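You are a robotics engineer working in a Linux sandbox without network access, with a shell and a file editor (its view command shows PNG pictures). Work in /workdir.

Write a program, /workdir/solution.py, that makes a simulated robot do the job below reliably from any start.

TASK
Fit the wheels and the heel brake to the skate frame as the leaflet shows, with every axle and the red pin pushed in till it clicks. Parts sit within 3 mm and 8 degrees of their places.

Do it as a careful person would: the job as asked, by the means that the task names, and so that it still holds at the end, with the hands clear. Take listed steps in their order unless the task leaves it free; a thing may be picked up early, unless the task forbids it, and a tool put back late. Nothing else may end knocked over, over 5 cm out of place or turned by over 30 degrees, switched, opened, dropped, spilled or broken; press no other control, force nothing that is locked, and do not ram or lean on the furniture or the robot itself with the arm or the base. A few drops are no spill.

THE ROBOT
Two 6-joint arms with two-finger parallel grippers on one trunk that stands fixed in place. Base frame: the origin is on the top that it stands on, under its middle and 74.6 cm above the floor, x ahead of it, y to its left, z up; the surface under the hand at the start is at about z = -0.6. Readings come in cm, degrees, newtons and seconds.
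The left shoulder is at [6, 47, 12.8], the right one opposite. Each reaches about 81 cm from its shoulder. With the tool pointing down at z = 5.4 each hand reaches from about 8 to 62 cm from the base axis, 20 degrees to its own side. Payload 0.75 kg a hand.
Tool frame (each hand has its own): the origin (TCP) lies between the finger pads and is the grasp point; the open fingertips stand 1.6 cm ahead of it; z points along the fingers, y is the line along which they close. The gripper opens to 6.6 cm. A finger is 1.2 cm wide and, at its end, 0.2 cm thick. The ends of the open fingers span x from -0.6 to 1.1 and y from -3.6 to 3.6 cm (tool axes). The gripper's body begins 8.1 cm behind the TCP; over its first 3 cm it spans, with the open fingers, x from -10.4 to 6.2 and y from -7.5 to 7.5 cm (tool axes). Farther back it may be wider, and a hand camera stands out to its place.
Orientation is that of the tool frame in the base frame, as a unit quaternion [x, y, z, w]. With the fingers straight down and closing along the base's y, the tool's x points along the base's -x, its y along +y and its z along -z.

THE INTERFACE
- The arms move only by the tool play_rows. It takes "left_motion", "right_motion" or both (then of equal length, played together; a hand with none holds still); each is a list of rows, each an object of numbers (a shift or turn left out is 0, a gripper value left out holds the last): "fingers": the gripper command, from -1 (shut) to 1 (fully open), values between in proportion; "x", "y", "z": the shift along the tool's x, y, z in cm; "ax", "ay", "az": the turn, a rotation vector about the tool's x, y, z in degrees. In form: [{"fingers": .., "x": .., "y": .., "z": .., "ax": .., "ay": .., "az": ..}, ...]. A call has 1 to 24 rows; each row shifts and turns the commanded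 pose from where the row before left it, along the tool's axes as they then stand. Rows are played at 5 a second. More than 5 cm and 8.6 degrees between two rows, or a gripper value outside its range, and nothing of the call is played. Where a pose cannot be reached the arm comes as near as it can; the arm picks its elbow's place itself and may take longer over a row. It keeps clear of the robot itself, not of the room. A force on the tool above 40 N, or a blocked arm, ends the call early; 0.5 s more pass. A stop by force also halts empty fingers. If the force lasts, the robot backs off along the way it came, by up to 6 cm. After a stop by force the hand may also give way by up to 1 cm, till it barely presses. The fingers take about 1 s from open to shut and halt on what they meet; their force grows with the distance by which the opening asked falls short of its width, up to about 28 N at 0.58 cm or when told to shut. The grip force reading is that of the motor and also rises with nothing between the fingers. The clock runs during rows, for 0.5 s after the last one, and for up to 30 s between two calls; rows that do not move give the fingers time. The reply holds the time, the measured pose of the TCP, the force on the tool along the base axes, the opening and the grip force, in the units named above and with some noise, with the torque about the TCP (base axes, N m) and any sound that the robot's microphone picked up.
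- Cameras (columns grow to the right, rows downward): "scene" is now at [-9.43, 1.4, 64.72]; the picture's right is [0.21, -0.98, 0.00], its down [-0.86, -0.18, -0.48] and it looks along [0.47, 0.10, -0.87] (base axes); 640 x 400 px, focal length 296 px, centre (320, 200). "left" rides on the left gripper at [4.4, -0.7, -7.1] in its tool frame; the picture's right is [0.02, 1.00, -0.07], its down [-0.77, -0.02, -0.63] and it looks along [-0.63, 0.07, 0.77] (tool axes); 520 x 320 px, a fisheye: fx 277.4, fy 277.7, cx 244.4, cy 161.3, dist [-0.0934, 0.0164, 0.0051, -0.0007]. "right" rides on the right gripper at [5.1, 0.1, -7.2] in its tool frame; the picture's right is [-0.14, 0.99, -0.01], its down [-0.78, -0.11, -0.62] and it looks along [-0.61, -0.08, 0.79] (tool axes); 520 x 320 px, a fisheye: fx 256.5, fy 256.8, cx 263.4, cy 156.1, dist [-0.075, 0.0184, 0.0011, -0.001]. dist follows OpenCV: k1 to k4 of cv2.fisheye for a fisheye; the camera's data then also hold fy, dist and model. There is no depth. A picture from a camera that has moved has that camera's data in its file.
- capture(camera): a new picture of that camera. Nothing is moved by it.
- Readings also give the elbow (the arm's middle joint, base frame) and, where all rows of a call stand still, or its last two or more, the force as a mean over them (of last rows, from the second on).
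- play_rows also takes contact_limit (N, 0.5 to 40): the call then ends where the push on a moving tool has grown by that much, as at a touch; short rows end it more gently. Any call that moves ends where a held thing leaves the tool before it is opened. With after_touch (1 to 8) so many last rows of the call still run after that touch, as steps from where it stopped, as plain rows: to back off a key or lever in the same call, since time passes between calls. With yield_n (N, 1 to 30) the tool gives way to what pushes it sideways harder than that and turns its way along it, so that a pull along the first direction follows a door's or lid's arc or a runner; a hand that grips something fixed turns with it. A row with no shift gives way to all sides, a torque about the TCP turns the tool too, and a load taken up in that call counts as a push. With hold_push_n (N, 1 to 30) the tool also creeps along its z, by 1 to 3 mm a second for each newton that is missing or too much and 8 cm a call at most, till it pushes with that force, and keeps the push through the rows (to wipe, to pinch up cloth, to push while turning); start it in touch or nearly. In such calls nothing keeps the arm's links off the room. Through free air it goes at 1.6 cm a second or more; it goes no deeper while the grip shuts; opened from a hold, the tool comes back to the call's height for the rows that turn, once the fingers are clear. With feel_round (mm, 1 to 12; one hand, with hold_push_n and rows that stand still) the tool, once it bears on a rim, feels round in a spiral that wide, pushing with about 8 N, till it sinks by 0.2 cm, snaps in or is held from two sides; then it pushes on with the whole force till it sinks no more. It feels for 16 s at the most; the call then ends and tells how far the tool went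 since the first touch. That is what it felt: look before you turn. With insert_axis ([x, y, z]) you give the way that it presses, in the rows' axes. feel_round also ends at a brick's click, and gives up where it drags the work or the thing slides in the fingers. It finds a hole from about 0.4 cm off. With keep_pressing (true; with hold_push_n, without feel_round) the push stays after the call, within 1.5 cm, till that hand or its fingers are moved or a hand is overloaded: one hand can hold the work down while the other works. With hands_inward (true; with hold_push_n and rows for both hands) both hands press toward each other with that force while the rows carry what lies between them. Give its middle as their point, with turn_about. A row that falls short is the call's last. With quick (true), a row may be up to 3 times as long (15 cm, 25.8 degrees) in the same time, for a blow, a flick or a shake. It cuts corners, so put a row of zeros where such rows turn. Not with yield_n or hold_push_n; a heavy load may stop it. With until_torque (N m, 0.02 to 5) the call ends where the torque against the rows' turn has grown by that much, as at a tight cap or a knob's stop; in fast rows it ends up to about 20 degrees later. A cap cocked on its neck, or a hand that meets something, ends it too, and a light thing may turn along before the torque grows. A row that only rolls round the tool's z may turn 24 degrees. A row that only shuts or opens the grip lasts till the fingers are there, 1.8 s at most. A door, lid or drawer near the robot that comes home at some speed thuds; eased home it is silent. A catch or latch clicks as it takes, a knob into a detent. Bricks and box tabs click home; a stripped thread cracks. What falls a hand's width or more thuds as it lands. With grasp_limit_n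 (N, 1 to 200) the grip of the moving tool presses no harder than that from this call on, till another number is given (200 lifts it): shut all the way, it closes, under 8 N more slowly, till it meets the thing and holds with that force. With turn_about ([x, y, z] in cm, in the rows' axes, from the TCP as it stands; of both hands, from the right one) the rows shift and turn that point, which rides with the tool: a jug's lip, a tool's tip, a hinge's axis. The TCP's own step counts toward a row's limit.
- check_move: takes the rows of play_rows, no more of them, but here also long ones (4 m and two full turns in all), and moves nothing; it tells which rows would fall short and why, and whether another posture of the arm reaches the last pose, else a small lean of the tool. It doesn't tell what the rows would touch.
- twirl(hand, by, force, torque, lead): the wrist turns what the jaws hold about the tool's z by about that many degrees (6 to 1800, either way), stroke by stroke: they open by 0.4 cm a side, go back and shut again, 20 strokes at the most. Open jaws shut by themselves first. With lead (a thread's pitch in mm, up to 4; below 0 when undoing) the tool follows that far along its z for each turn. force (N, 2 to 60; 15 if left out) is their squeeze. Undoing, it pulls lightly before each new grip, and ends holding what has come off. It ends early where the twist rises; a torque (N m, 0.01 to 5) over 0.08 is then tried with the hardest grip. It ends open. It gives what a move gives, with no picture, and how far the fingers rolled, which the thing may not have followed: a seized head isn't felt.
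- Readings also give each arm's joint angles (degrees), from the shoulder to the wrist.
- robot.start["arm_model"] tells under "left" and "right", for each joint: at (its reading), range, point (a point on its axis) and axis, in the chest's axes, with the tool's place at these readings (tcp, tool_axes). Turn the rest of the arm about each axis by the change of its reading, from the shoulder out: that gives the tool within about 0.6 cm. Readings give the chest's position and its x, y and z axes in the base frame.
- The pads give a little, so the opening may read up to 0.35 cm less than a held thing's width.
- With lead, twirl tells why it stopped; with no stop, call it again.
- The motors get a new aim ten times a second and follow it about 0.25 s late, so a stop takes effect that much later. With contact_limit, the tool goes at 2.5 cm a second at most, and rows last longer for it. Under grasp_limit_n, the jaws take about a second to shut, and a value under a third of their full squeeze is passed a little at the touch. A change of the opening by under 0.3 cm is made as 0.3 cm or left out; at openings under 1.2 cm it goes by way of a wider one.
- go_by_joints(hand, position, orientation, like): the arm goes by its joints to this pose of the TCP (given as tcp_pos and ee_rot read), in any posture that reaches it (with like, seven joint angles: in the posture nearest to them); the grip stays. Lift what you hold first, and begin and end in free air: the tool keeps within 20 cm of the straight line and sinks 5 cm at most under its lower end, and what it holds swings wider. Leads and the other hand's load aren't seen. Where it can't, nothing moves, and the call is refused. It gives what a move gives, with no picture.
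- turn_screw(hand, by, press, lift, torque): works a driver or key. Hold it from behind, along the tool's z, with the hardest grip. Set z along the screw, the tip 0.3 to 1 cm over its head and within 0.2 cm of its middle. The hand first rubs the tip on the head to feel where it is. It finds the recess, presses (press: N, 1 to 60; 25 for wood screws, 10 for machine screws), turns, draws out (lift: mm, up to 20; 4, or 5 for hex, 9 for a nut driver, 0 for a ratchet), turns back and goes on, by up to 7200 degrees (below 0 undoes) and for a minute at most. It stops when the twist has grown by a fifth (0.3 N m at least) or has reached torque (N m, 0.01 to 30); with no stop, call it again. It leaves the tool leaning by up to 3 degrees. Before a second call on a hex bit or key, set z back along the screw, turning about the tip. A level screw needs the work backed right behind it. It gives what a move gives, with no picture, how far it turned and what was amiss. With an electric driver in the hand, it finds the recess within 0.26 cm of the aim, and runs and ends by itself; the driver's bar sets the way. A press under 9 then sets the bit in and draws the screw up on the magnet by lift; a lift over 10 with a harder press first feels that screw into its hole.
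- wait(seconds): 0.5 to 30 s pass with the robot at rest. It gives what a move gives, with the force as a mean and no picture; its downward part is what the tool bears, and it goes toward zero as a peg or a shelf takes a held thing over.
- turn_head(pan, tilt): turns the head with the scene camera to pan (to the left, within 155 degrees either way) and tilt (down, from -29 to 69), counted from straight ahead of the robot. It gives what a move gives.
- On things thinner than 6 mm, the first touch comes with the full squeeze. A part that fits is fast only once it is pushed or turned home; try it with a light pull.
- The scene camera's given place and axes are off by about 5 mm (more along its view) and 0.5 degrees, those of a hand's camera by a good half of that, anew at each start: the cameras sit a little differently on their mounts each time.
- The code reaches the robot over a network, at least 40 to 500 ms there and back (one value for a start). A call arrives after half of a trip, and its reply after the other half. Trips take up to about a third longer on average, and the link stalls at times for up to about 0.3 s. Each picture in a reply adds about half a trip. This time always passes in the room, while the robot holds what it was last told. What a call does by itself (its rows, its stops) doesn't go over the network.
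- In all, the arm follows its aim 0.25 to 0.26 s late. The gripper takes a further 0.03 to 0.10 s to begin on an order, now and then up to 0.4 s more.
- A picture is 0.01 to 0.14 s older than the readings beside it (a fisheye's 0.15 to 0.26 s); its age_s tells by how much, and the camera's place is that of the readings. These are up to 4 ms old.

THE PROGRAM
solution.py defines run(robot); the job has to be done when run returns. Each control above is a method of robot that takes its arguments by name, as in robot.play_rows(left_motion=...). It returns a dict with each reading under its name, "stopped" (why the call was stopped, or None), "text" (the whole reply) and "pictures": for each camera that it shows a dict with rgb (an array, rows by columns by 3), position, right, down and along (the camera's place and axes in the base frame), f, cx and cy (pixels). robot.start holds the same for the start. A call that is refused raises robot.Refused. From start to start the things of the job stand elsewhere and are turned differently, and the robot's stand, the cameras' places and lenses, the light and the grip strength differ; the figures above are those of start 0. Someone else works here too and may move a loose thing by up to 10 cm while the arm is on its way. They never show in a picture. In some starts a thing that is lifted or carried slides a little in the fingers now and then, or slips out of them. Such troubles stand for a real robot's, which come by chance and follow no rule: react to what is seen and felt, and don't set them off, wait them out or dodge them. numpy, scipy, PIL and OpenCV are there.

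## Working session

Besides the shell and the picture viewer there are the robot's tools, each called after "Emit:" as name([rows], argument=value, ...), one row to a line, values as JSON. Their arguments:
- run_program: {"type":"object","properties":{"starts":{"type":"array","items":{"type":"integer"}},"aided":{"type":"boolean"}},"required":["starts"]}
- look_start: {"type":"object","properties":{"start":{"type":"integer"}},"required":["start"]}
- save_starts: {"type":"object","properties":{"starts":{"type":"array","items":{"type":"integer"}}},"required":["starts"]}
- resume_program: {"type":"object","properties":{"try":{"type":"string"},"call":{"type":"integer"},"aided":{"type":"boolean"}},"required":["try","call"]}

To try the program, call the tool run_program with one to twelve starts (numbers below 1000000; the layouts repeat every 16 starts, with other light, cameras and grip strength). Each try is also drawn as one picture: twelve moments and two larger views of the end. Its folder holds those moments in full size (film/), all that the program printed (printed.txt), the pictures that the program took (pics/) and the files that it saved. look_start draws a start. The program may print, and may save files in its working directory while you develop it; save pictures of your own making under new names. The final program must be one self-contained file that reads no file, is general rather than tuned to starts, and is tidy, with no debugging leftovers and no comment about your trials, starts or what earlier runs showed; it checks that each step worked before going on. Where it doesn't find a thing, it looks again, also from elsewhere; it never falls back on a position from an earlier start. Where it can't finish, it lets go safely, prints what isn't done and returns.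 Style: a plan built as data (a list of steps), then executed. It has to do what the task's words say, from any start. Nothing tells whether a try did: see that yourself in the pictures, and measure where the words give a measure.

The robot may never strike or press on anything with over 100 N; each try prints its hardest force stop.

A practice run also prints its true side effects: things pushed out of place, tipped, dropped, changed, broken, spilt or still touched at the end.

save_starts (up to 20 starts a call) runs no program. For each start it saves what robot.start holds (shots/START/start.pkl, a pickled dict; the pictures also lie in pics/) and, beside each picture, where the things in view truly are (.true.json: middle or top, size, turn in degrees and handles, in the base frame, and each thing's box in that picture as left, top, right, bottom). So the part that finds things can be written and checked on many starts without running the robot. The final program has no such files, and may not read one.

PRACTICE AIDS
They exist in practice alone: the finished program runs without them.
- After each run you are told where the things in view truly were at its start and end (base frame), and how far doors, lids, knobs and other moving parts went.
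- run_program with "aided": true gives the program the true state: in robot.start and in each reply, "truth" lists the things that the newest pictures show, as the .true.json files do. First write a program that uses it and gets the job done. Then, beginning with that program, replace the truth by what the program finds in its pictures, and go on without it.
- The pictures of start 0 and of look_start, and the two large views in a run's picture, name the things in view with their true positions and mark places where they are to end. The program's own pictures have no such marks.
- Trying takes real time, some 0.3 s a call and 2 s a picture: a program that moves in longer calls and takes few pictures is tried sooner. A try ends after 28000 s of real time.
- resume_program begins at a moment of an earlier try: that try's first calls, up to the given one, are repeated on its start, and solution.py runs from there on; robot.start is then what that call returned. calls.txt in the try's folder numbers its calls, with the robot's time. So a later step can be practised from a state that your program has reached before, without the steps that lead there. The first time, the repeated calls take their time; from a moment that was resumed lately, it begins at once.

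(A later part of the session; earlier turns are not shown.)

Emit:
run_program(starts=[420,421,422,423,424,425,426,427,428,429,430,431])

```text
start 420: the program ran to its end; ended at 927 s after 477 calls; force stops 0; side effects: none; picture: runs/046_start420/film.png
truly, at the start (base frame, cm): white wheel middle [28.0, 27.2, 4.1], turned 103.0 degrees; orange wheel middle [21.4, 25.6, 4.3], turned 103.0 degrees; orange wheel middle [26.0, 36.1, 4.3], turned 103.0 degrees; white wheel middle [19.3, 34.9, 4.1], turned -77.0 degrees; brake holder middle [35.5, -24.4, 1.8], turned -114.0 degrees; brake pad middle [51.7, -30.7, 1.8], turned -94.0 degrees; gold axle middle [23.6, -24.6, 1.9], turned -73.0 degrees; gold axle middle [24.7, -28.5, 1.9], turned -73.0 degrees; gold axle middle [25.9, -32.3, 1.9], turned -73.0 degrees; black axle middle [27.4, -36.0, 1.9], turned -73.0 degrees; red pin middle [28.5, -39.9, 1.8], turned -73.0 degrees; axle rest middle [25.6, -32.4, 1.0], turned -73.0 degrees; skate leaflet middle [58.2, -0.1, 13.2], turned -92.0 degrees; wheel rack middle [23.7, 31.0, 1.2], turned -77.0 degrees
truly, at the end (base frame, cm): white wheel middle [32.3, -8.6, 6.5], turned 100.0 degrees; orange wheel middle [30.9, -0.9, 6.5], turned 100.0 degrees; orange wheel middle [29.5, 6.8, 6.5], turned 100.0 degrees; white wheel middle [28.2, 14.5, 6.5], turned -80.0 degrees; brake holder middle [32.9, -12.4, 6.3], turned -79.0 degrees; brake pad middle [33.4, -15.0, 8.0], turned -79.0 degrees; gold axle middle [27.4, 14.4, 6.5], turned -80.0 degrees; gold axle middle [28.8, 6.7, 6.5], turned -80.0 degrees; gold axle middle [30.2, -1.0, 6.5], turned -80.0 degrees; black axle middle [31.5, -8.7, 6.5], turned -80.0 degrees; red pin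 middle [32.7, -15.2, 7.2], turned -79.0 degrees; axle rest middle [25.7, -33.1, 1.0], turned -73.0 degrees; wheel rack middle [23.5, 31.0, 1.2], turned -77.0 degrees
Done: white wheel into place 4
Done: orange wheel into place 3
Done: orange wheel into place 2
Done: white wheel into place 1
Done: gold axle through wheel 1
Done: gold axle through wheel 2
Done: gold axle through wheel 3
Done: brake holder onto the heel
Done: black axle through the holder and wheel 4
Done: brake pad into the holder
Done: red pin through the holder and the pad

start 421: the program ran to its end; ended at 1201 s after 519 calls; force stops 0; side effects: none; picture: runs/046_start421/film.png
truly, at the start (base frame, cm): white wheel middle [32.1, 37.5, 3.3], turned 46.0 degrees; orange wheel middle [27.1, 42.1, 3.5], turned 47.0 degrees; orange wheel middle [38.3, 44.2, 3.5], turned 47.0 degrees; white wheel middle [33.4, 48.9, 3.3], turned 47.0 degrees; brake holder middle [29.1, -26.1, 1.0], turned -88.0 degrees; brake pad middle [31.4, -17.0, 1.0], turned -91.0 degrees; gold axle middle [14.1, -13.9, 1.1], turned -76.0 degrees; gold axle middle [15.1, -17.8, 1.1], turned -76.0 degrees; gold axle middle [17.3, -25.5, 1.1], turned -76.0 degrees; black axle middle [16.0, -21.7, 1.1], turned -75.0 degrees; red pin middle [18.3, -29.4, 1.0], turned -76.0 degrees; axle rest middle [15.8, -21.8, 0.2], turned -76.0 degrees; skate leaflet middle [62.1, 1.3, 12.4], turned -112.0 degrees; wheel rack middle [32.8, 43.2, 0.4], turned -133.0 degrees
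truly, at the end (base frame, cm): white wheel middle [35.9, 21.5, 5.7], turned -98.0 degrees; orange wheel middle [34.9, 13.8, 5.7], turned -98.0 degrees; orange wheel middle [33.8, 6.0, 5.7], turned -98.0 degrees; white wheel middle [32.7, -1.7, 5.7], turned -98.0 degrees; brake holder middle [32.1, -5.5, 5.5], turned -98.0 degrees; brake pad middle [31.8, -8.2, 7.2], turned -98.0 degrees; gold axle middle [35.2, 21.6, 5.7], turned -98.0 degrees; gold axle middle [34.1, 13.9, 5.7], turned -98.0 degrees; gold axle middle [33.0, 6.1, 5.7], turned -98.0 degrees; black axle middle [31.9, -1.6, 5.7], turned -98.0 degrees; red pin middle [31.1, -8.1, 6.4], turned -97.0 degrees; wheel rack middle [32.6, 43.3, 0.4], turned -133.0 degrees; axle rest middle [15.8, -22.2, 0.2], turned -77.0 degrees
Done: white wheel into place 4
Done: orange wheel into place 3
Done: orange wheel into place 2
Done: white wheel into place 1
Done: gold axle through wheel 1
Done: gold axle through wheel 2
Done: gold axle through wheel 3
Done: brake holder onto the heel
Done: black axle through the holder and wheel 4
Done: brake pad into the holder
Done: red pin through the holder and the pad

start 422: the program ran to its end; ended at 1082 s after 492 calls; force stops 0; side effects: none; picture: runs/046_start422/film.png
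truly, at the start (base frame, cm): white wheel middle [26.9, 46.1, 4.1], turned 74.0 degrees; orange wheel middle [20.3, 47.9, 4.3], turned 74.0 degrees; orange wheel middle [29.3, 54.9, 4.3], turned 74.0 degrees; white wheel middle [22.8, 56.8, 4.1], turned 74.0 degrees; brake holder middle [38.5, -11.3, 1.8], turned -66.0 degrees; brake pad middle [31.1, -7.3, 1.8], turned -88.0 degrees; gold axle middle [23.8, -14.1, 1.9], turned -87.0 degrees; gold axle middle [24.0, -18.1, 1.9], turned -87.0 degrees; gold axle middle [24.2, -22.1, 1.9], turned -87.0 degrees; black axle middle [24.8, -26.1, 1.9], turned -87.0 degrees; red pin middle [25.0, -30.1, 1.8], turned -87.0 degrees; axle rest middle [24.0, -22.1, 1.0], turned -87.0 degrees; skate leaflet middle [55.9, 7.7, 13.2], turned -81.0 degrees; wheel rack middle [24.9, 51.5, 1.2], turned -106.0 degrees
truly, at the end (base frame, cm): white wheel middle [25.5, 29.1, 6.5], turned -88.0 degrees; orange wheel middle [25.8, 21.3, 6.5], turned -88.0 degrees; orange wheel middle [26.2, 13.5, 6.5], turned -87.0 degrees; white wheel middle [26.5, 5.7, 6.5], turned -88.0 degrees; brake holder middle [26.6, 1.9, 6.4], turned -87.0 degrees; brake pad middle [26.8, -0.8, 8.0], turned -87.0 degrees; gold axle middle [24.8, 29.1, 6.5], turned -88.0 degrees; gold axle middle [25.4, 13.5, 6.5], turned -88.0 degrees; gold axle middle [25.1, 21.3, 6.5], turned -88.0 degrees; black axle middle [25.7, 5.7, 6.5], turned -88.0 degrees; red pin middle [26.1, -0.8, 7.2], turned -86.0 degrees; wheel rack middle [25.6, 51.5, 1.2], turned -109.0 degrees; axle rest middle [23.9, -22.5, 1.0], turned -87.0 degrees
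Done: white wheel into place 4
Done: orange wheel into place 3
Done: orange wheel into place 2
Done: white wheel into place 1
Done: gold axle through wheel 1
Done: gold axle through wheel 2
Done: gold axle through wheel 3
Done: brake holder onto the heel
Done: black axle through the holder and wheel 4
Done: brake pad into the holder
Done: red pin through the holder and the pad

start 423: the program ran to its end; ended at 1481 s after 728 calls; force stops 0; side effects: none; picture: runs/046_start423/film.png
truly, at the start (base frame, cm): white wheel middle [51.6, 31.7, 4.1], turned 95.0 degrees; orange wheel middle [44.8, 31.0, 4.3], turned 95.0 degrees; orange wheel middle [50.8, 40.8, 4.3], turned 95.0 degrees; white wheel middle [44.0, 40.3, 4.1], turned 95.0 degrees; brake holder middle [40.8, -13.5, 1.8], turned -130.0 degrees; brake pad middle [36.8, -27.4, 1.8], turned -142.0 degrees; gold axle middle [18.4, -13.8, 1.9], turned -127.0 degrees; gold axle middle [16.0, -17.0, 1.9], turned -127.0 degrees; gold axle middle [13.5, -20.2, 1.9], turned -127.0 degrees; black axle middle [11.4, -23.6, 1.9], turned -127.0 degrees; red pin middle [9.0, -26.8, 1.8], turned -127.0 degrees; axle rest middle [13.3, -20.0, 1.0], turned -127.0 degrees; wheel rack middle [47.8, 36.0, 1.2], turned -85.0 degrees; skate leaflet middle [63.0, 2.9, 13.2], turned -97.0 degrees
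truly, at the end (base frame, cm): white wheel middle [33.1, -0.2, 6.5], turned 81.0 degrees; orange wheel middle [34.2, 7.5, 6.5], turned 82.0 degrees; orange wheel middle [35.4, 15.2, 6.5], turned 82.0 degrees; white wheel middle [36.5, 22.9, 6.5], turned 82.0 degrees; brake holder middle [32.5, -4.0, 6.3], turned -99.0 degrees; brake pad middle [32.1, -6.7, 8.0], turned -99.0 degrees; gold axle middle [35.8, 23.0, 6.5], turned -98.0 degrees; gold axle middle [34.6, 15.3, 6.5], turned -98.0 degrees; gold axle middle [33.5, 7.6, 6.5], turned -98.0 degrees; black axle middle [32.4, -0.1, 6.5], turned -98.0 degrees; red pin middle [31.4, -6.6, 7.2], turned -98.0 degrees; wheel rack middle [47.3, 36.0, 1.2], turned -85.0 degrees; axle rest middle [13.3, -20.1, 1.0], turned -127.0 degrees
Done: white wheel into place 4
Done: orange wheel into place 3
Done: orange wheel into place 2
white wheel into place 1: stopped in row 5 (left hand): the held thing left the tool; the commanded pose is now the measured one; trying again
Done: white wheel into place 1
Done: gold axle through wheel 1
Done: gold axle through wheel 2
Done: gold axle through wheel 3
Done: brake holder onto the heel
Done: black axle through the holder and wheel 4
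Done: brake pad into the holder
red pin through the holder and the pad: the red pin hasn't clicked home; trying again
red pin through the holder and the pad: the red pin hasn't clicked home; trying again
red pin through the holder and the pad: the red pin hasn't clicked home; trying again
red pin through the holder and the pad: the red pin hasn't clicked home; trying again
red pin through the holder and the pad: the red pin hasn't clicked home; trying again
red pin through the holder and the pad: the red pin hasn't clicked home; trying again
red pin through the holder and the pad: the red pin hasn't clicked home; trying again
red pin through the holder and the pad: the red pin hasn't clicked home; trying again
Done: red pin through the holder and the pad

start 424: the program ran to its end; ended at 1015 s after 527 calls; force stops 0; side effects: none; picture: runs/046_start424/film.png
truly, at the start (base frame, cm): white wheel middle [41.4, 31.6, 3.2], turned 79.0 degrees; orange wheel middle [34.7, 32.7, 3.5], turned 79.0 degrees; orange wheel middle [43.0, 40.6, 3.5], turned 79.0 degrees; white wheel middle [36.4, 41.9, 3.2], turned 79.0 degrees; brake holder middle [35.3, -29.9, 0.9], turned -106.0 degrees; brake pad middle [55.0, -27.1, 1.0], turned -101.0 degrees; gold axle middle [10.6, -15.2, 1.1], turned -78.0 degrees; gold axle middle [11.5, -19.1, 1.1], turned -78.0 degrees; gold axle middle [12.4, -23.0, 1.1], turned -78.0 degrees; black axle middle [13.6, -26.8, 1.1], turned -78.0 degrees; red pin middle [14.4, -30.7, 1.0], turned -78.0 degrees; skate leaflet middle [61.0, 3.2, 12.3], turned -104.0 degrees; axle rest middle [12.1, -23.0, 0.1], turned -78.0 degrees; wheel rack middle [38.9, 36.8, 0.4], turned -101.0 degrees
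truly, at the end (base frame, cm): white wheel middle [32.2, -8.2, 5.6], turned 87.0 degrees; orange wheel middle [32.7, -0.4, 5.6], turned 87.0 degrees; orange wheel middle [33.1, 7.4, 5.6], turned -93.0 degrees; white wheel middle [33.5, 15.2, 5.6], turned -93.0 degrees; brake holder middle [32.0, -12.0, 5.5], turned -92.0 degrees; brake pad middle [31.9, -14.7, 7.1], turned -93.0 degrees; gold axle middle [32.8, 15.2, 5.7], turned -93.0 degrees; gold axle middle [32.3, 7.5, 5.7], turned -93.0 degrees; gold axle middle [31.9, -0.3, 5.7], turned -93.0 degrees; black axle middle [31.5, -8.1, 5.7], turned -93.0 degrees; red pin middle [31.2, -14.7, 6.3], turned -92.0 degrees; wheel rack middle [38.5, 36.8, 0.4], turned -101.0 degrees; axle rest middle [12.1, -23.4, 0.1], turned -78.0 degrees
Done: white wheel into place 4
Done: orange wheel into place 3
Done: orange wheel into place 2
Done: white wheel into place 1
Done: gold axle through wheel 1
Done: gold axle through wheel 2
Done: gold axle through wheel 3
Done: brake holder onto the heel
Done: black axle through the holder and wheel 4
Done: brake pad into the holder
Done: red pin through the holder and the pad

start 425: the program ran to its end; ended at 931 s after 497 calls; force stops 0; side effects: none; picture: runs/046_start425/film.png
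truly, at the start (base frame, cm): white wheel middle [35.8, 23.8, 3.8], turned 89.0 degrees; orange wheel middle [29.0, 23.8, 4.0], turned 89.0 degrees; orange wheel middle [36.0, 33.1, 4.0], turned -91.0 degrees; white wheel middle [29.2, 33.1, 3.8], turned 89.0 degrees; brake holder middle [55.7, -23.1, 1.4], turned -37.0 degrees; brake pad middle [55.2, -37.4, 1.5], turned -89.0 degrees; gold axle middle [19.0, -23.0, 1.6], turned -49.0 degrees; gold axle middle [21.6, -26.0, 1.6], turned -49.0 degrees; gold axle middle [24.2, -29.1, 1.6], turned -49.0 degrees; black axle middle [27.1, -31.9, 1.6], turned -49.0 degrees; red pin middle [29.7, -34.9, 1.5], turned -49.0 degrees; skate leaflet middle [61.9, 7.4, 12.8], turned -77.0 degrees; axle rest middle [24.0, -29.2, 0.6], turned -49.0 degrees; wheel rack middle [32.5, 28.5, 0.9], turned -91.0 degrees
truly, at the end (base frame, cm): white wheel middle [38.8, -14.6, 6.2], turned -84.0 degrees; orange wheel middle [37.8, -6.9, 6.2], turned 97.0 degrees; orange wheel middle [36.9, 0.9, 6.2], turned -83.0 degrees; white wheel middle [36.0, 8.6, 6.2], turned 97.0 degrees; brake holder middle [39.2, -18.5, 6.0], turned -83.0 degrees; brake pad middle [39.6, -21.1, 7.7], turned -83.0 degrees; gold axle middle [35.2, 8.5, 6.2], turned -83.0 degrees; gold axle middle [36.2, 0.8, 6.2], turned -83.0 degrees; gold axle middle [37.1, -7.0, 6.2], turned -83.0 degrees; black axle middle [38.0, -14.7, 6.2], turned -83.0 degrees; red pin middle [38.8, -21.3, 6.9], turned -82.0 degrees; axle rest middle [24.0, -29.4, 0.6], turned -49.0 degrees; wheel rack middle [31.5, 28.6, 0.9], turned -90.0 degrees
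Done: white wheel into place 4
Done: orange wheel into place 3
Done: orange wheel into place 2
Done: white wheel into place 1
Done: gold axle through wheel 1
Done: gold axle through wheel 2
Done: gold axle through wheel 3
Done: brake holder onto the heel
Done: black axle through the holder and wheel 4
Done: brake pad into the holder
Done: red pin through the holder and the pad

start 426: the program ran to its end; ended at 981 s after 494 calls; force stops 0; side effects: none; picture: runs/046_start426/film.png
truly, at the start (base frame, cm): white wheel middle [32.9, 31.2, 3.4], turned 115.0 degrees; orange wheel middle [26.8, 28.3, 3.6], turned 115.0 degrees; orange wheel middle [29.1, 39.5, 3.6], turned 115.0 degrees; white wheel middle [22.9, 36.8, 3.4], turned 115.0 degrees; brake holder middle [39.0, -24.6, 1.0], turned -60.0 degrees; brake pad middle [52.1, -29.2, 1.1], turned -92.0 degrees; gold axle middle [23.5, -22.6, 1.2], turned -85.0 degrees; gold axle middle [23.8, -26.5, 1.2], turned -85.0 degrees; gold axle middle [24.2, -30.5, 1.2], turned -85.0 degrees; black axle middle [24.8, -34.5, 1.2], turned -85.0 degrees; red pin middle [25.2, -38.5, 1.1], turned -85.0 degrees; axle rest middle [23.9, -30.6, 0.2], turned -85.0 degrees; skate leaflet middle [62.9, 3.1, 12.4], turned -65.0 degrees; wheel rack middle [27.9, 34.0, 0.5], turned -65.0 degrees
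truly, at the end (base frame, cm): white wheel middle [29.0, 12.6, 5.8], turned 100.0 degrees; orange wheel middle [31.8, -2.7, 5.8], turned 100.0 degrees; orange wheel middle [30.4, 4.9, 5.8], turned 100.0 degrees; white wheel middle [33.3, -10.4, 5.8], turned 101.0 degrees; brake holder middle [34.0, -14.2, 5.6], turned -79.0 degrees; brake pad middle [34.5, -16.8, 7.3], turned -79.0 degrees; gold axle middle [28.3, 12.5, 5.8], turned -79.0 degrees; gold axle middle [29.7, 4.8, 5.8], turned -79.0 degrees; gold axle middle [31.1, -2.9, 5.8], turned -79.0 degrees; black axle middle [32.5, -10.6, 5.8], turned -79.0 degrees; red pin middle [33.8, -17.0, 6.5], turned -78.0 degrees; axle rest middle [23.9, -30.8, 0.2], turned -86.0 degrees; wheel rack middle [27.6, 33.9, 0.5], turned -65.0 degrees
Done: white wheel into place 4
Done: orange wheel into place 3
Done: orange wheel into place 2
Done: white wheel into place 1
Done: gold axle through wheel 1
Done: gold axle through wheel 2
Done: gold axle through wheel 3
Done: brake holder onto the heel
Done: black axle through the holder and wheel 4
Done: brake pad into the holder
Done: red pin through the holder and the pad

start 427: the program ran to its end; ended at 1177 s after 579 calls; force stops 0; side effects: none; picture: runs/046_start427/film.png
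truly, at the start (base frame, cm): white wheel middle [27.4, 44.0, 3.2], turned 101.0 degrees; orange wheel middle [20.7, 42.6, 3.4], turned 101.0 degrees; orange wheel middle [25.6, 53.0, 3.4], turned 101.0 degrees; white wheel middle [18.9, 51.7, 3.2], turned 101.0 degrees; brake holder middle [37.8, -21.2, 0.9], turned -113.0 degrees; brake pad middle [61.2, -12.5, 0.9], turned -109.0 degrees; gold axle middle [16.3, -3.0, 1.0], turned -47.0 degrees; gold axle middle [19.0, -5.9, 1.0], turned -47.0 degrees; gold axle middle [21.7, -8.9, 1.0], turned -47.0 degrees; black axle middle [24.7, -11.5, 1.0], turned -47.0 degrees; red pin middle [27.5, -14.4, 0.9], turned -47.0 degrees; axle rest middle [21.6, -9.0, 0.1], turned -47.0 degrees; skate leaflet middle [52.1, 12.9, 12.3], turned -91.0 degrees; wheel rack middle [23.1, 47.9, 0.3], turned -79.0 degrees
truly, at the end (base frame, cm): white wheel middle [33.8, 4.3, 5.6], turned 94.0 degrees; orange wheel middle [33.3, 12.0, 5.6], turned 94.0 degrees; orange wheel middle [32.7, 19.8, 5.6], turned -86.0 degrees; white wheel middle [32.1, 27.6, 5.6], turned -86.0 degrees; brake holder middle [34.1, 0.4, 5.4], turned -85.0 degrees; brake pad middle [34.3, -2.3, 7.1], turned -85.0 degrees; gold axle middle [31.3, 27.5, 5.6], turned -86.0 degrees; gold axle middle [31.9, 19.8, 5.6], turned -86.0 degrees; gold axle middle [32.5, 12.0, 5.6], turned -86.0 degrees; black axle middle [33.1, 4.2, 5.6], turned -86.0 degrees; red pin middle [33.6, -2.3, 6.3], turned -85.0 degrees; wheel rack middle [24.8, 48.4, 0.3], turned -77.0 degrees
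white wheel into place 4: stopped in row 9 (left hand): the held thing left the tool; the commanded pose is now the measured one; trying again
Done: white wheel into place 4
orange wheel into place 3: stopped in row 6 (left hand): the held thing left the tool; the commanded pose is now the measured one; trying again
Done: orange wheel into place 3
Done: orange wheel into place 2
Done: white wheel into place 1
Done: gold axle through wheel 1
Done: gold axle through wheel 2
Done: gold axle through wheel 3
Done: brake holder onto the heel
Done: black axle through the holder and wheel 4
Done: brake pad into the holder
Done: red pin through the holder and the pad

start 428: the program ran to its end; ended at 1089 s after 533 calls; force stops 0; side effects: none; picture: runs/046_start428/film.png
truly, at the start (base frame, cm): white wheel middle [31.1, 27.8, 3.4], turned -46.0 degrees; orange wheel middle [26.3, 23.0, 3.6], turned -46.0 degrees; orange wheel middle [24.7, 34.3, 3.6], turned -46.0 degrees; white wheel middle [19.8, 29.6, 3.4], turned -46.0 degrees; brake holder middle [33.0, -30.5, 1.1], turned -108.0 degrees; brake pad middle [47.3, -25.2, 1.1], turned -43.0 degrees; gold axle middle [17.4, -25.7, 1.2], turned -73.0 degrees; gold axle middle [18.6, -29.5, 1.2], turned -73.0 degrees; gold axle middle [19.8, -33.3, 1.2], turned -73.0 degrees; black axle middle [21.3, -37.0, 1.2], turned -73.0 degrees; red pin middle [22.5, -40.9, 1.1], turned -73.0 degrees; axle rest middle [19.6, -33.4, 0.3], turned -73.0 degrees; wheel rack middle [25.6, 28.6, 0.5], turned -46.0 degrees; skate leaflet middle [62.1, -2.5, 12.5], turned -88.0 degrees
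truly, at the end (base frame, cm): white wheel middle [34.5, 9.8, 5.8], turned -82.0 degrees; orange wheel middle [36.7, -5.6, 5.8], turned -82.0 degrees; orange wheel middle [35.6, 2.1, 5.8], turned -82.0 degrees; white wheel middle [37.8, -13.4, 5.8], turned -82.0 degrees; brake holder middle [38.3, -17.2, 5.7], turned -81.0 degrees; brake pad middle [38.7, -19.8, 7.3], turned -81.0 degrees; gold axle middle [33.7, 9.7, 5.8], turned -82.0 degrees; gold axle middle [34.8, 2.0, 5.8], turned -82.0 degrees; gold axle middle [35.9, -5.7, 5.8], turned -82.0 degrees; black axle middle [37.0, -13.4, 5.8], turned -82.0 degrees; red pin middle [38.0, -19.9, 6.5], turned -81.0 degrees; axle rest middle [19.6, -33.8, 0.3], turned -73.0 degrees; wheel rack middle [25.5, 28.6, 0.5], turned -45.0 degrees
Done: white wheel into place 4
Done: orange wheel into place 3
Done: orange wheel into place 2
white wheel into place 1: stopped in row 4 (left hand): the held thing left the tool; the commanded pose is now the measured one; trying again
Done: white wheel into place 1
Done: gold axle through wheel 1
Done: gold axle through wheel 2
Done: gold axle through wheel 3
Done: brake holder onto the heel
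Done: black axle through the holder and wheel 4
Done: brake pad into the holder
Done: red pin through the holder and the pad

start 429: the program ran to its end; ended at 1057 s after 514 calls; force stops 0; side effects: none; picture: runs/046_start429/film.png
truly, at the start (base frame, cm): white wheel middle [29.6, 25.3, 3.2], turned 71.0 degrees; orange wheel middle [23.1, 27.4, 3.4], turned 71.0 degrees; orange wheel middle [32.6, 33.9, 3.4], turned 71.0 degrees; white wheel middle [26.2, 36.2, 3.2], turned 71.0 degrees; brake holder middle [39.5, -20.9, 0.9], turned -90.0 degrees; brake pad middle [46.8, -27.6, 0.9], turned -104.0 degrees; gold axle middle [22.0, -10.3, 1.0], turned -69.0 degrees; gold axle middle [23.4, -14.0, 1.0], turned -69.0 degrees; gold axle middle [26.6, -21.4, 1.0], turned -69.0 degrees; black axle middle [24.8, -17.8, 1.0], turned -69.0 degrees; red pin middle [28.0, -25.1, 0.9], turned -69.0 degrees; axle rest middle [24.6, -17.9, 0.1], turned -69.0 degrees; skate leaflet middle [55.1, -0.9, 12.3], turned -95.0 degrees; wheel rack middle [27.9, 30.8, 0.3], turned -109.0 degrees
truly, at the end (base frame, cm): white wheel middle [35.9, -2.3, 5.6], turned 85.0 degrees; orange wheel middle [36.5, 5.5, 5.6], turned 86.0 degrees; orange wheel middle [37.1, 13.3, 5.6], turned 86.0 degrees; white wheel middle [37.7, 21.1, 5.6], turned 86.0 degrees; brake holder middle [35.6, -6.1, 5.5], turned -94.0 degrees; brake pad middle [35.5, -8.9, 7.1], turned 86.0 degrees; gold axle middle [37.0, 21.1, 5.6], turned -94.0 degrees; gold axle middle [36.4, 13.3, 5.6], turned -94.0 degrees; gold axle middle [35.8, 5.6, 5.6], turned -94.0 degrees; black axle middle [35.2, -2.2, 5.6], turned -94.0 degrees; red pin middle [34.7, -8.8, 6.3], turned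 -94.0 degrees; wheel rack middle [27.7, 30.9, 0.3], turned -109.0 degrees; axle rest middle [24.6, -18.1, 0.1], turned -70.0 degrees
Done: white wheel into place 4
Done: orange wheel into place 3
Done: orange wheel into place 2
Done: white wheel into place 1
Done: gold axle through wheel 1
Done: gold axle through wheel 2
Done: gold axle through wheel 3
Done: brake holder onto the heel
Done: black axle through the holder and wheel 4
Done: brake pad into the holder
Done: red pin through the holder and the pad

start 430: the program ran to its end; ended at 943 s after 505 calls; force stops 0; side effects: none; picture: runs/046_start430/film.png
truly, at the start (base frame, cm): white wheel middle [42.4, 39.9, 4.1], turned 120.0 degrees; orange wheel middle [36.5, 36.4, 4.3], turned 120.0 degrees; orange wheel middle [37.7, 47.9, 4.3], turned -59.0 degrees; white wheel middle [31.9, 44.4, 4.1], turned 120.0 degrees; brake holder middle [32.5, -15.5, 1.8], turned -105.0 degrees; brake pad middle [25.8, -26.9, 1.8], turned -134.0 degrees; gold axle middle [10.2, -14.4, 1.9], turned -112.0 degrees; gold axle middle [8.7, -18.1, 1.9], turned -112.0 degrees; gold axle middle [7.2, -21.9, 1.9], turned -112.0 degrees; black axle middle [6.0, -25.7, 1.9], turned -112.0 degrees; red pin middle [4.5, -29.4, 1.8], turned -112.0 degrees; skate leaflet middle [57.3, -10.5, 13.2], turned -88.0 degrees; axle rest middle [7.0, -21.8, 1.0], turned -112.0 degrees; wheel rack middle [37.1, 42.2, 1.2], turned -60.0 degrees
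truly, at the end (base frame, cm): white wheel middle [27.1, -3.1, 6.5], turned 80.0 degrees; orange wheel middle [28.4, 4.5, 6.5], turned 80.0 degrees; orange wheel middle [29.7, 12.3, 6.5], turned -100.0 degrees; white wheel middle [31.1, 19.9, 6.5], turned 80.0 degrees; brake holder middle [26.4, -7.0, 6.4], turned -99.0 degrees; brake pad middle [26.0, -9.7, 8.0], turned -99.0 degrees; gold axle middle [30.3, 20.0, 6.5], turned -100.0 degrees; gold axle middle [29.0, 12.3, 6.5], turned -100.0 degrees; gold axle middle [27.7, 4.7, 6.5], turned -100.0 degrees; black axle middle [26.3, -3.0, 6.5], turned -100.0 degrees; red pin middle [25.3, -9.5, 7.2], turned -99.0 degrees; wheel rack middle [36.7, 42.0, 1.2], turned -59.0 degrees; axle rest middle [6.9, -22.1, 1.0], turned -113.0 degrees
Done: white wheel into place 4
Done: orange wheel into place 3
Done: orange wheel into place 2
Done: white wheel into place 1
Done: gold axle through wheel 1
Done: gold axle through wheel 2
Done: gold axle through wheel 3
Done: brake holder onto the heel
Done: black axle through the holder and wheel 4
Done: brake pad into the holder
Done: red pin through the holder and the pad

start 431: the program ran to its end; ended at 1099 s after 519 calls; force stops 0; side effects: none; picture: runs/046_start431/film.png
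truly, at the start (base frame, cm): white wheel middle [51.2, 27.7, 3.5], turned 74.0 degrees; orange wheel middle [44.6, 29.5, 3.8], turned 74.0 degrees; orange wheel middle [53.7, 36.5, 3.8], turned 74.0 degrees; white wheel middle [47.2, 38.4, 3.5], turned 74.0 degrees; brake holder middle [26.9, -16.9, 1.2], turned -123.0 degrees; brake pad middle [35.4, -29.5, 1.3], turned -54.0 degrees; gold axle middle [5.0, -10.4, 1.4], turned -62.0 degrees; gold axle middle [11.0, -20.9, 1.4], turned -62.0 degrees; gold axle middle [8.8, -17.5, 1.4], turned -62.0 degrees; black axle middle [6.9, -14.0, 1.4], turned -63.0 degrees; red pin middle [12.9, -24.4, 1.3], turned -62.0 degrees; wheel rack middle [49.2, 33.1, 0.7], turned -106.0 degrees; skate leaflet middle [64.2, -2.7, 12.6], turned -103.0 degrees; axle rest middle [8.6, -17.6, 0.4], turned -62.0 degrees
truly, at the end (base frame, cm): white wheel middle [31.7, 0.8, 6.0], turned 80.0 degrees; orange wheel middle [33.1, 8.4, 6.0], turned 80.0 degrees; orange wheel middle [34.6, 16.1, 6.0], turned -100.0 degrees; white wheel middle [36.0, 23.8, 6.0], turned -100.0 degrees; brake holder middle [31.0, -3.0, 5.8], turned -100.0 degrees; brake pad middle [30.6, -5.6, 7.5], turned -100.0 degrees; gold axle middle [32.4, 8.6, 6.0], turned -101.0 degrees; gold axle middle [35.3, 23.9, 6.0], turned -101.0 degrees; gold axle middle [33.9, 16.2, 6.0], turned -101.0 degrees; black axle middle [31.0, 0.9, 6.0], turned -101.0 degrees; red pin middle [29.9, -5.6, 6.6], turned -100.0 degrees; wheel rack middle [48.8, 33.2, 0.7], turned -106.0 degrees; axle rest middle [8.8, -18.3, 0.4], turned -62.0 degrees
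Done: white wheel into place 4
Done: orange wheel into place 3
Done: orange wheel into place 2
Done: white wheel into place 1
Done: gold axle through wheel 1
Done: gold axle through wheel 2
Done: gold axle through wheel 3
Done: brake holder onto the heel
Done: black axle through the holder and wheel 4
Done: brake pad into the holder
Done: red pin through the holder and the pad
```

```bash
cd /workdir && cp -r src /tmp/src_046 && cp solution.py /tmp/solution_046.py && ls runs/046_start423 && ls runs/046_start423/pics | wc -l && tail -n 30 runs/046_start423/calls.txt | cut -c1-260; cat dev/judge.py; python dev/judge.py 'runs/046*'
```

```text
calls.txt
film
film.png
pics
printed.txt
solution.py
340
699 1417.5 s play_rows
700 1419.3 s play_rows
701 1421.2 s play_rows
702 1423.0 s play_rows
703 1424.9 s play_rows
704 1426.8 s play_rows
705 1428.4 s play_rows
706 1430.3 s play_rows
707 1431.9 s play_rows
708 1433.5 s play_rows
709 1435.4 s play_rows
710 1437.2 s play_rows
711 1439.1 s play_rows
712 1441.7 s play_rows
713 1444.0 s play_rows
714 1445.9 s play_rows
715 1448.2 s play_rows
716 1448.5 s capture
717 1450.8 s play_rows
718 1456.1 s play_rows
719 1456.5 s capture
720 1459.3 s play_rows
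721 1459.7 s capture
722 1462.5 s play_rows
723 1464.1 s play_rows
724 1470.4 s play_rows
725 1472.0 s play_rows
726 1474.8 s play_rows
727 1475.2 s capture
728 1481.0 s play_rows
# judge.py GLOB : troubles, clicks and final inspections of each try (unaided runs have no truth in the trace)
import sys,glob,re
for d in sorted(glob.glob('/workdir/runs/'+sys.argv[1])):
    T=open(d+'/trace.txt').read(); steps=re.split(r'======== ',T)[1:]
    out=[]
    for s in steps:
        if re.match(r'\w+ (axle|pin)',s): out.append('%s%s%s%s'%(s[0],s.count('heard: snap'),'P'*s.count('pop'),'f'*s.count('feel_round'))+'e'*(s.count(' enter [')-1)+'q'*s.count('pinch_home'))
    print(d[14:],' '.join(out))
```

View /workdir/runs/046_start423/film.png

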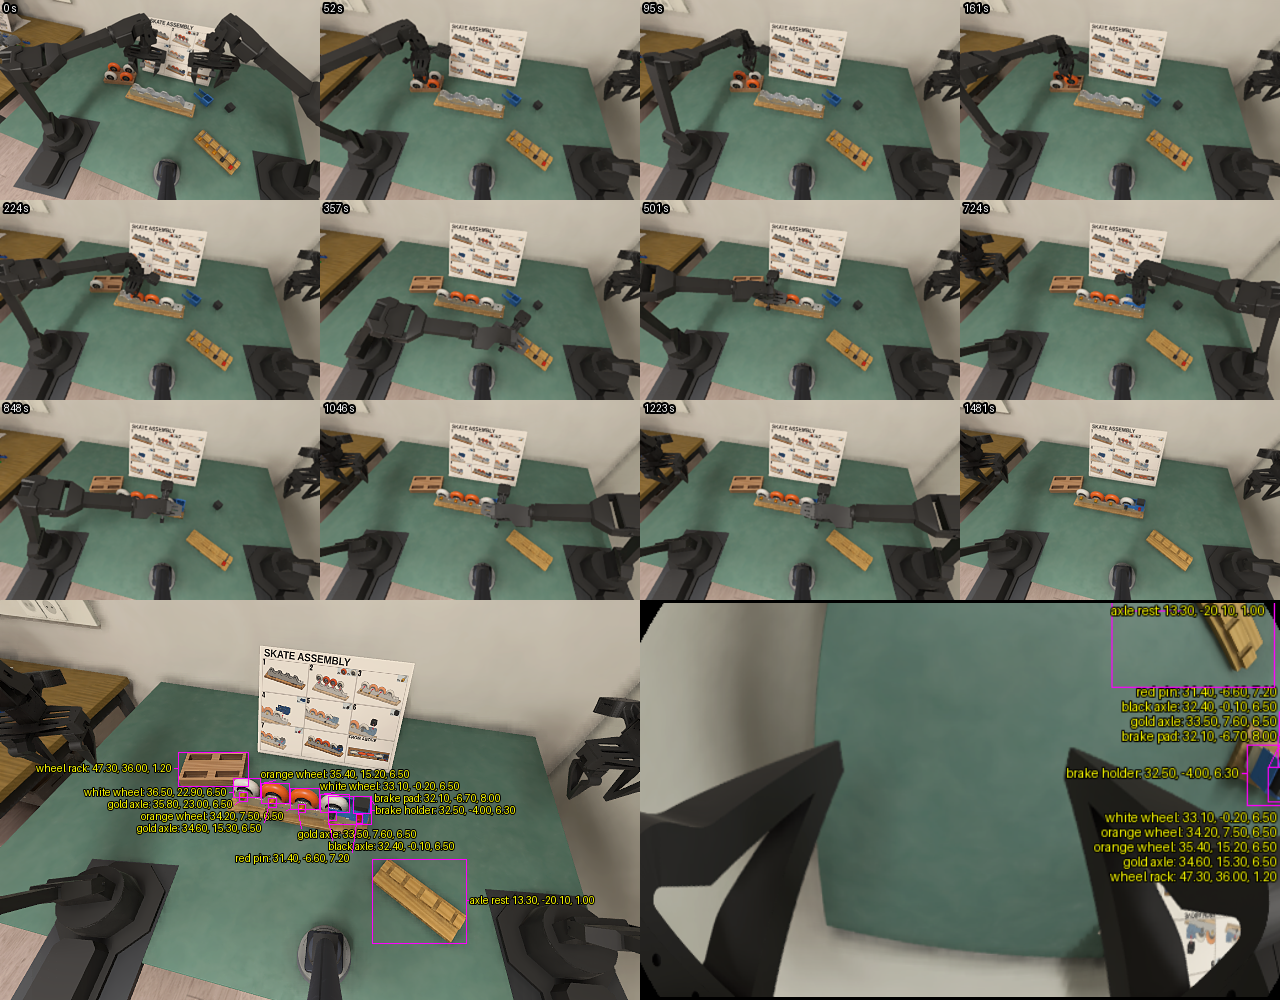

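```bash
cd /workdir && awk '$1>=480' runs/046_start423/calls.txt | awk '{printf "%s%s ", ($4=="capture"?"C":""), ($4=="capture"?$1"@"int($2):".")}' ; echo; ls runs/046_start423/pics | grep png | tail -n 45 | tr '\n' ' '; cat dev/mont.py | head -30; sed -n 172,232p src/e_things.py
```

```text
. . C482@996 . . . C486@1003 . C488@1007 . . . . . . . . . . . . . . . . . . . . . . . . . . . . . . . . C521@1073 . . C524@1081 . C526@1085 . . . . . . C533@1098 . . . C537@1109 . . . . . . . . . . . . . . . . . C555@1142 . . . C559@1150 . . . . . . . . . . . . . . . . C576@1181 . . . C580@1189 . . . . . . . . . . . . . . . . C597@1220 . . . C601@1228 . . . . . . . . . . . . . . . . . C619@1261 . . . C623@1269 . . . . . . . . . . . . . . . . C640@1301 . . . C644@1308 . . . . . . . . . . . . . . . . . C662@1341 . . C665@1349 . C667@1353 . . . . . C673@1365 . . . C677@1376 . . . . . . . . . . . . . . . . C694@1407 . . . C698@1414 . . . . . . . . . . . . . . . . . C716@1448 . . C719@1456 . C721@1459 . . . . . C727@1475 . 
477_right.png 480_right.png 486_right.png 488_right.png 490_right.png 494_right.png 496_right.png 500_right.png 505_right.png 507_right.png 510_right.png 516_right.png 518_right.png 520_right.png 525_right.png 527_right.png 536_right.png 540_right.png 542_right.png 576_right.png 579_right.png 581_right.png 588_right.png 593_right.png 611_right.png 615_right.png 633_right.png 637_right.png 654_right.png 659_right.png 677_right.png 681_right.png 699_right.png 703_right.png 721_right.png 724_right.png 726_right.png 733_right.png 737_right.png 754_right.png 758_right.png 777_right.png 780_right.png 782_right.png 788_right.png import sys,cv2,numpy as np
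# usage: mont.py out cols scale flip files...
out,cols,sc,flip=sys.argv[1],int(sys.argv[2]),float(sys.argv[3]),int(sys.argv[4])
ims=[]
for f in sys.argv[5:]:
    im=cv2.imread(f)
    if flip and 'scene' not in f: im=np.ascontiguousarray(im[::-1,::-1])
    im=cv2.resize(im,None,fx=sc,fy=sc,interpolation=cv2.INTER_CUBIC if sc>=1 else cv2.INTER_AREA)
    cv2.putText(im,f.split('/')[-1][:-4],(4,14),0,0.5,(0,255,255),1); ims.append(im)
h=max(i.shape[0] for i in ims); w=max(i.shape[1] for i in ims)
rows=(len(ims)+cols-1)//cols
M=np.zeros((rows*h,cols*w,3),np.uint8)
for k,i in enumerate(ims): M[k//cols*h:k//cols*h+i.shape[0],k%cols*w:k%cols*w+i.shape[1]]=i
cv2.imwrite(out,M)


class Pin(Part):
    postures = [turn(5 * Y)]
    way = X
    twins = ROLLS
    steadiness = 0.004
    clicks = True
    presses = [roll @ Grip((-2.2, 0, -0.15), 0, pitch, 0).pose for roll in ROLLS for pitch in (30, 45)]

    def __init__(self, name, colours, head, shaft, length):
        super().__init__(name, pin_shape(head, shaft, length, colours))
        self.head = Shape(solids=self.shape.solids[:2])
        self.grips = [Grip((-back, 0, -0.1), 0, pitch, 2 * head, cost) for back, pitch, cost in
                      ((0.8, -35, 4), (0.8, -18, 3.5), (1.2, 0, 3), (1.05, 12, 1.5), (1.0, 25, 0), (1.0, 35, 0.3), (1.0, 45, 1))]
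        self.grips += [Grip((-0.9, 0, 0.2), 0, pitch, 2 * head, 14) for pitch in (-20, 10, 30)]
        self.free, self.tight = (length + 2, length + 0.4), (length - 0.7, length - 1.6)
        astride = ((length - HEAD_LENGTH) / 2 - 0.12, 0, 0.6)
        self.pinches = [roll @ Grip(astride, yaw, 0, 0, posture=turn(-5 * Y)).pose for roll in ROLLS for yaw in (-90, 90)]

    def sights(self):
        return [side * np.cross(self.pose[:3, 0], Z) - 1.5 * Z for side in (-1, 1)]

    def marked(self, view, frame, screen):
        """How well the head shows."""
        return 0.5 * (view.coloured(self.head, frame, screen) - 0.7)


class Holder(Part):
    postures = ON_EACH_FACE[:5]
    lookalikes = [SAME, turn(180 * Y)]
    grips = [Grip((0, 0.8, 2.1), yaw, pitch, 4.6, cost)
             for yaw, cost in ((90, 0), (-90, 4)) for pitch in range(0, 360, 10)]
    grips += [Grip((1.7 * side, 0.8, 1.84), yaw, pitch, 3.68, 0, turn(90 * side * Y))
              for side in (-1, 1) for yaw in (-90, 90) for pitch in (-45, -30, 30, 45)]
    grips += [Grip((0.01 * pitch * side, 0, 2.9), 90 - 90 * side, pitch, 4.5, 1)
              for side in (-1, 1) for pitch in (-40, -30, 35, 45, 55)]
    free, tight = (5.6, 2.7), (1.7, 0.6, 0)


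class Pad(Part):
    postures = ON_EACH_FACE
    twins = HALF_TURNS
    lookalikes = [face @ turn(yaw * Z) for face in ON_EACH_FACE for yaw in (0, 90)]
    grips = [Grip((0, 0, 3.05 if abs(pitch) < 70 else 1.6), yaw, pitch, 3.02 if yaw else 3.6, 2 * (pitch % 90 == 60))
             for yaw in (0, 90) for pitch in range(-150, 151, 15)]
    grips += [Grip((0, 0, 1.9), yaw, pitch, 3.8, 1, turn(90 * X)) for yaw in (0, 180) for pitch in range(0, 180, 30)]
    free, tight = (4.0, 2.6), (1.5, 0.15)

    def marked(self, view, frame, screen):
        """How well the bore stands out from the face round it."""
        facing = unit(carry(inv(frame), view.eye) - self.shape.middle)[0]
        mouth = PAD_BORE * (np.sign(facing), 1, 1)
        inner, outer = (view.sample(view.grey, view.project(carry(frame, mouth + radius * spokes(16)))) for radius in (0.2, 0.7))
        contrast = norm(inner - outer.mean()) / 4 / (outer.std() + 0.5)
        return 0.08 * np.clip(contrast - 1, 0, 3) * (abs(facing) > 0.015 * norm(view.eye - frame[:3, 3]))


def make_rack():
    wheels = [Wheel(*data) for data in [("white wheel", PALE, 3.6), ("orange wheel", ORANGE | GOLD | RED, 3.8)] * 2]
    return Stand("wheel rack", rack_shape(), RACK_SLOTS, wheels)
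```

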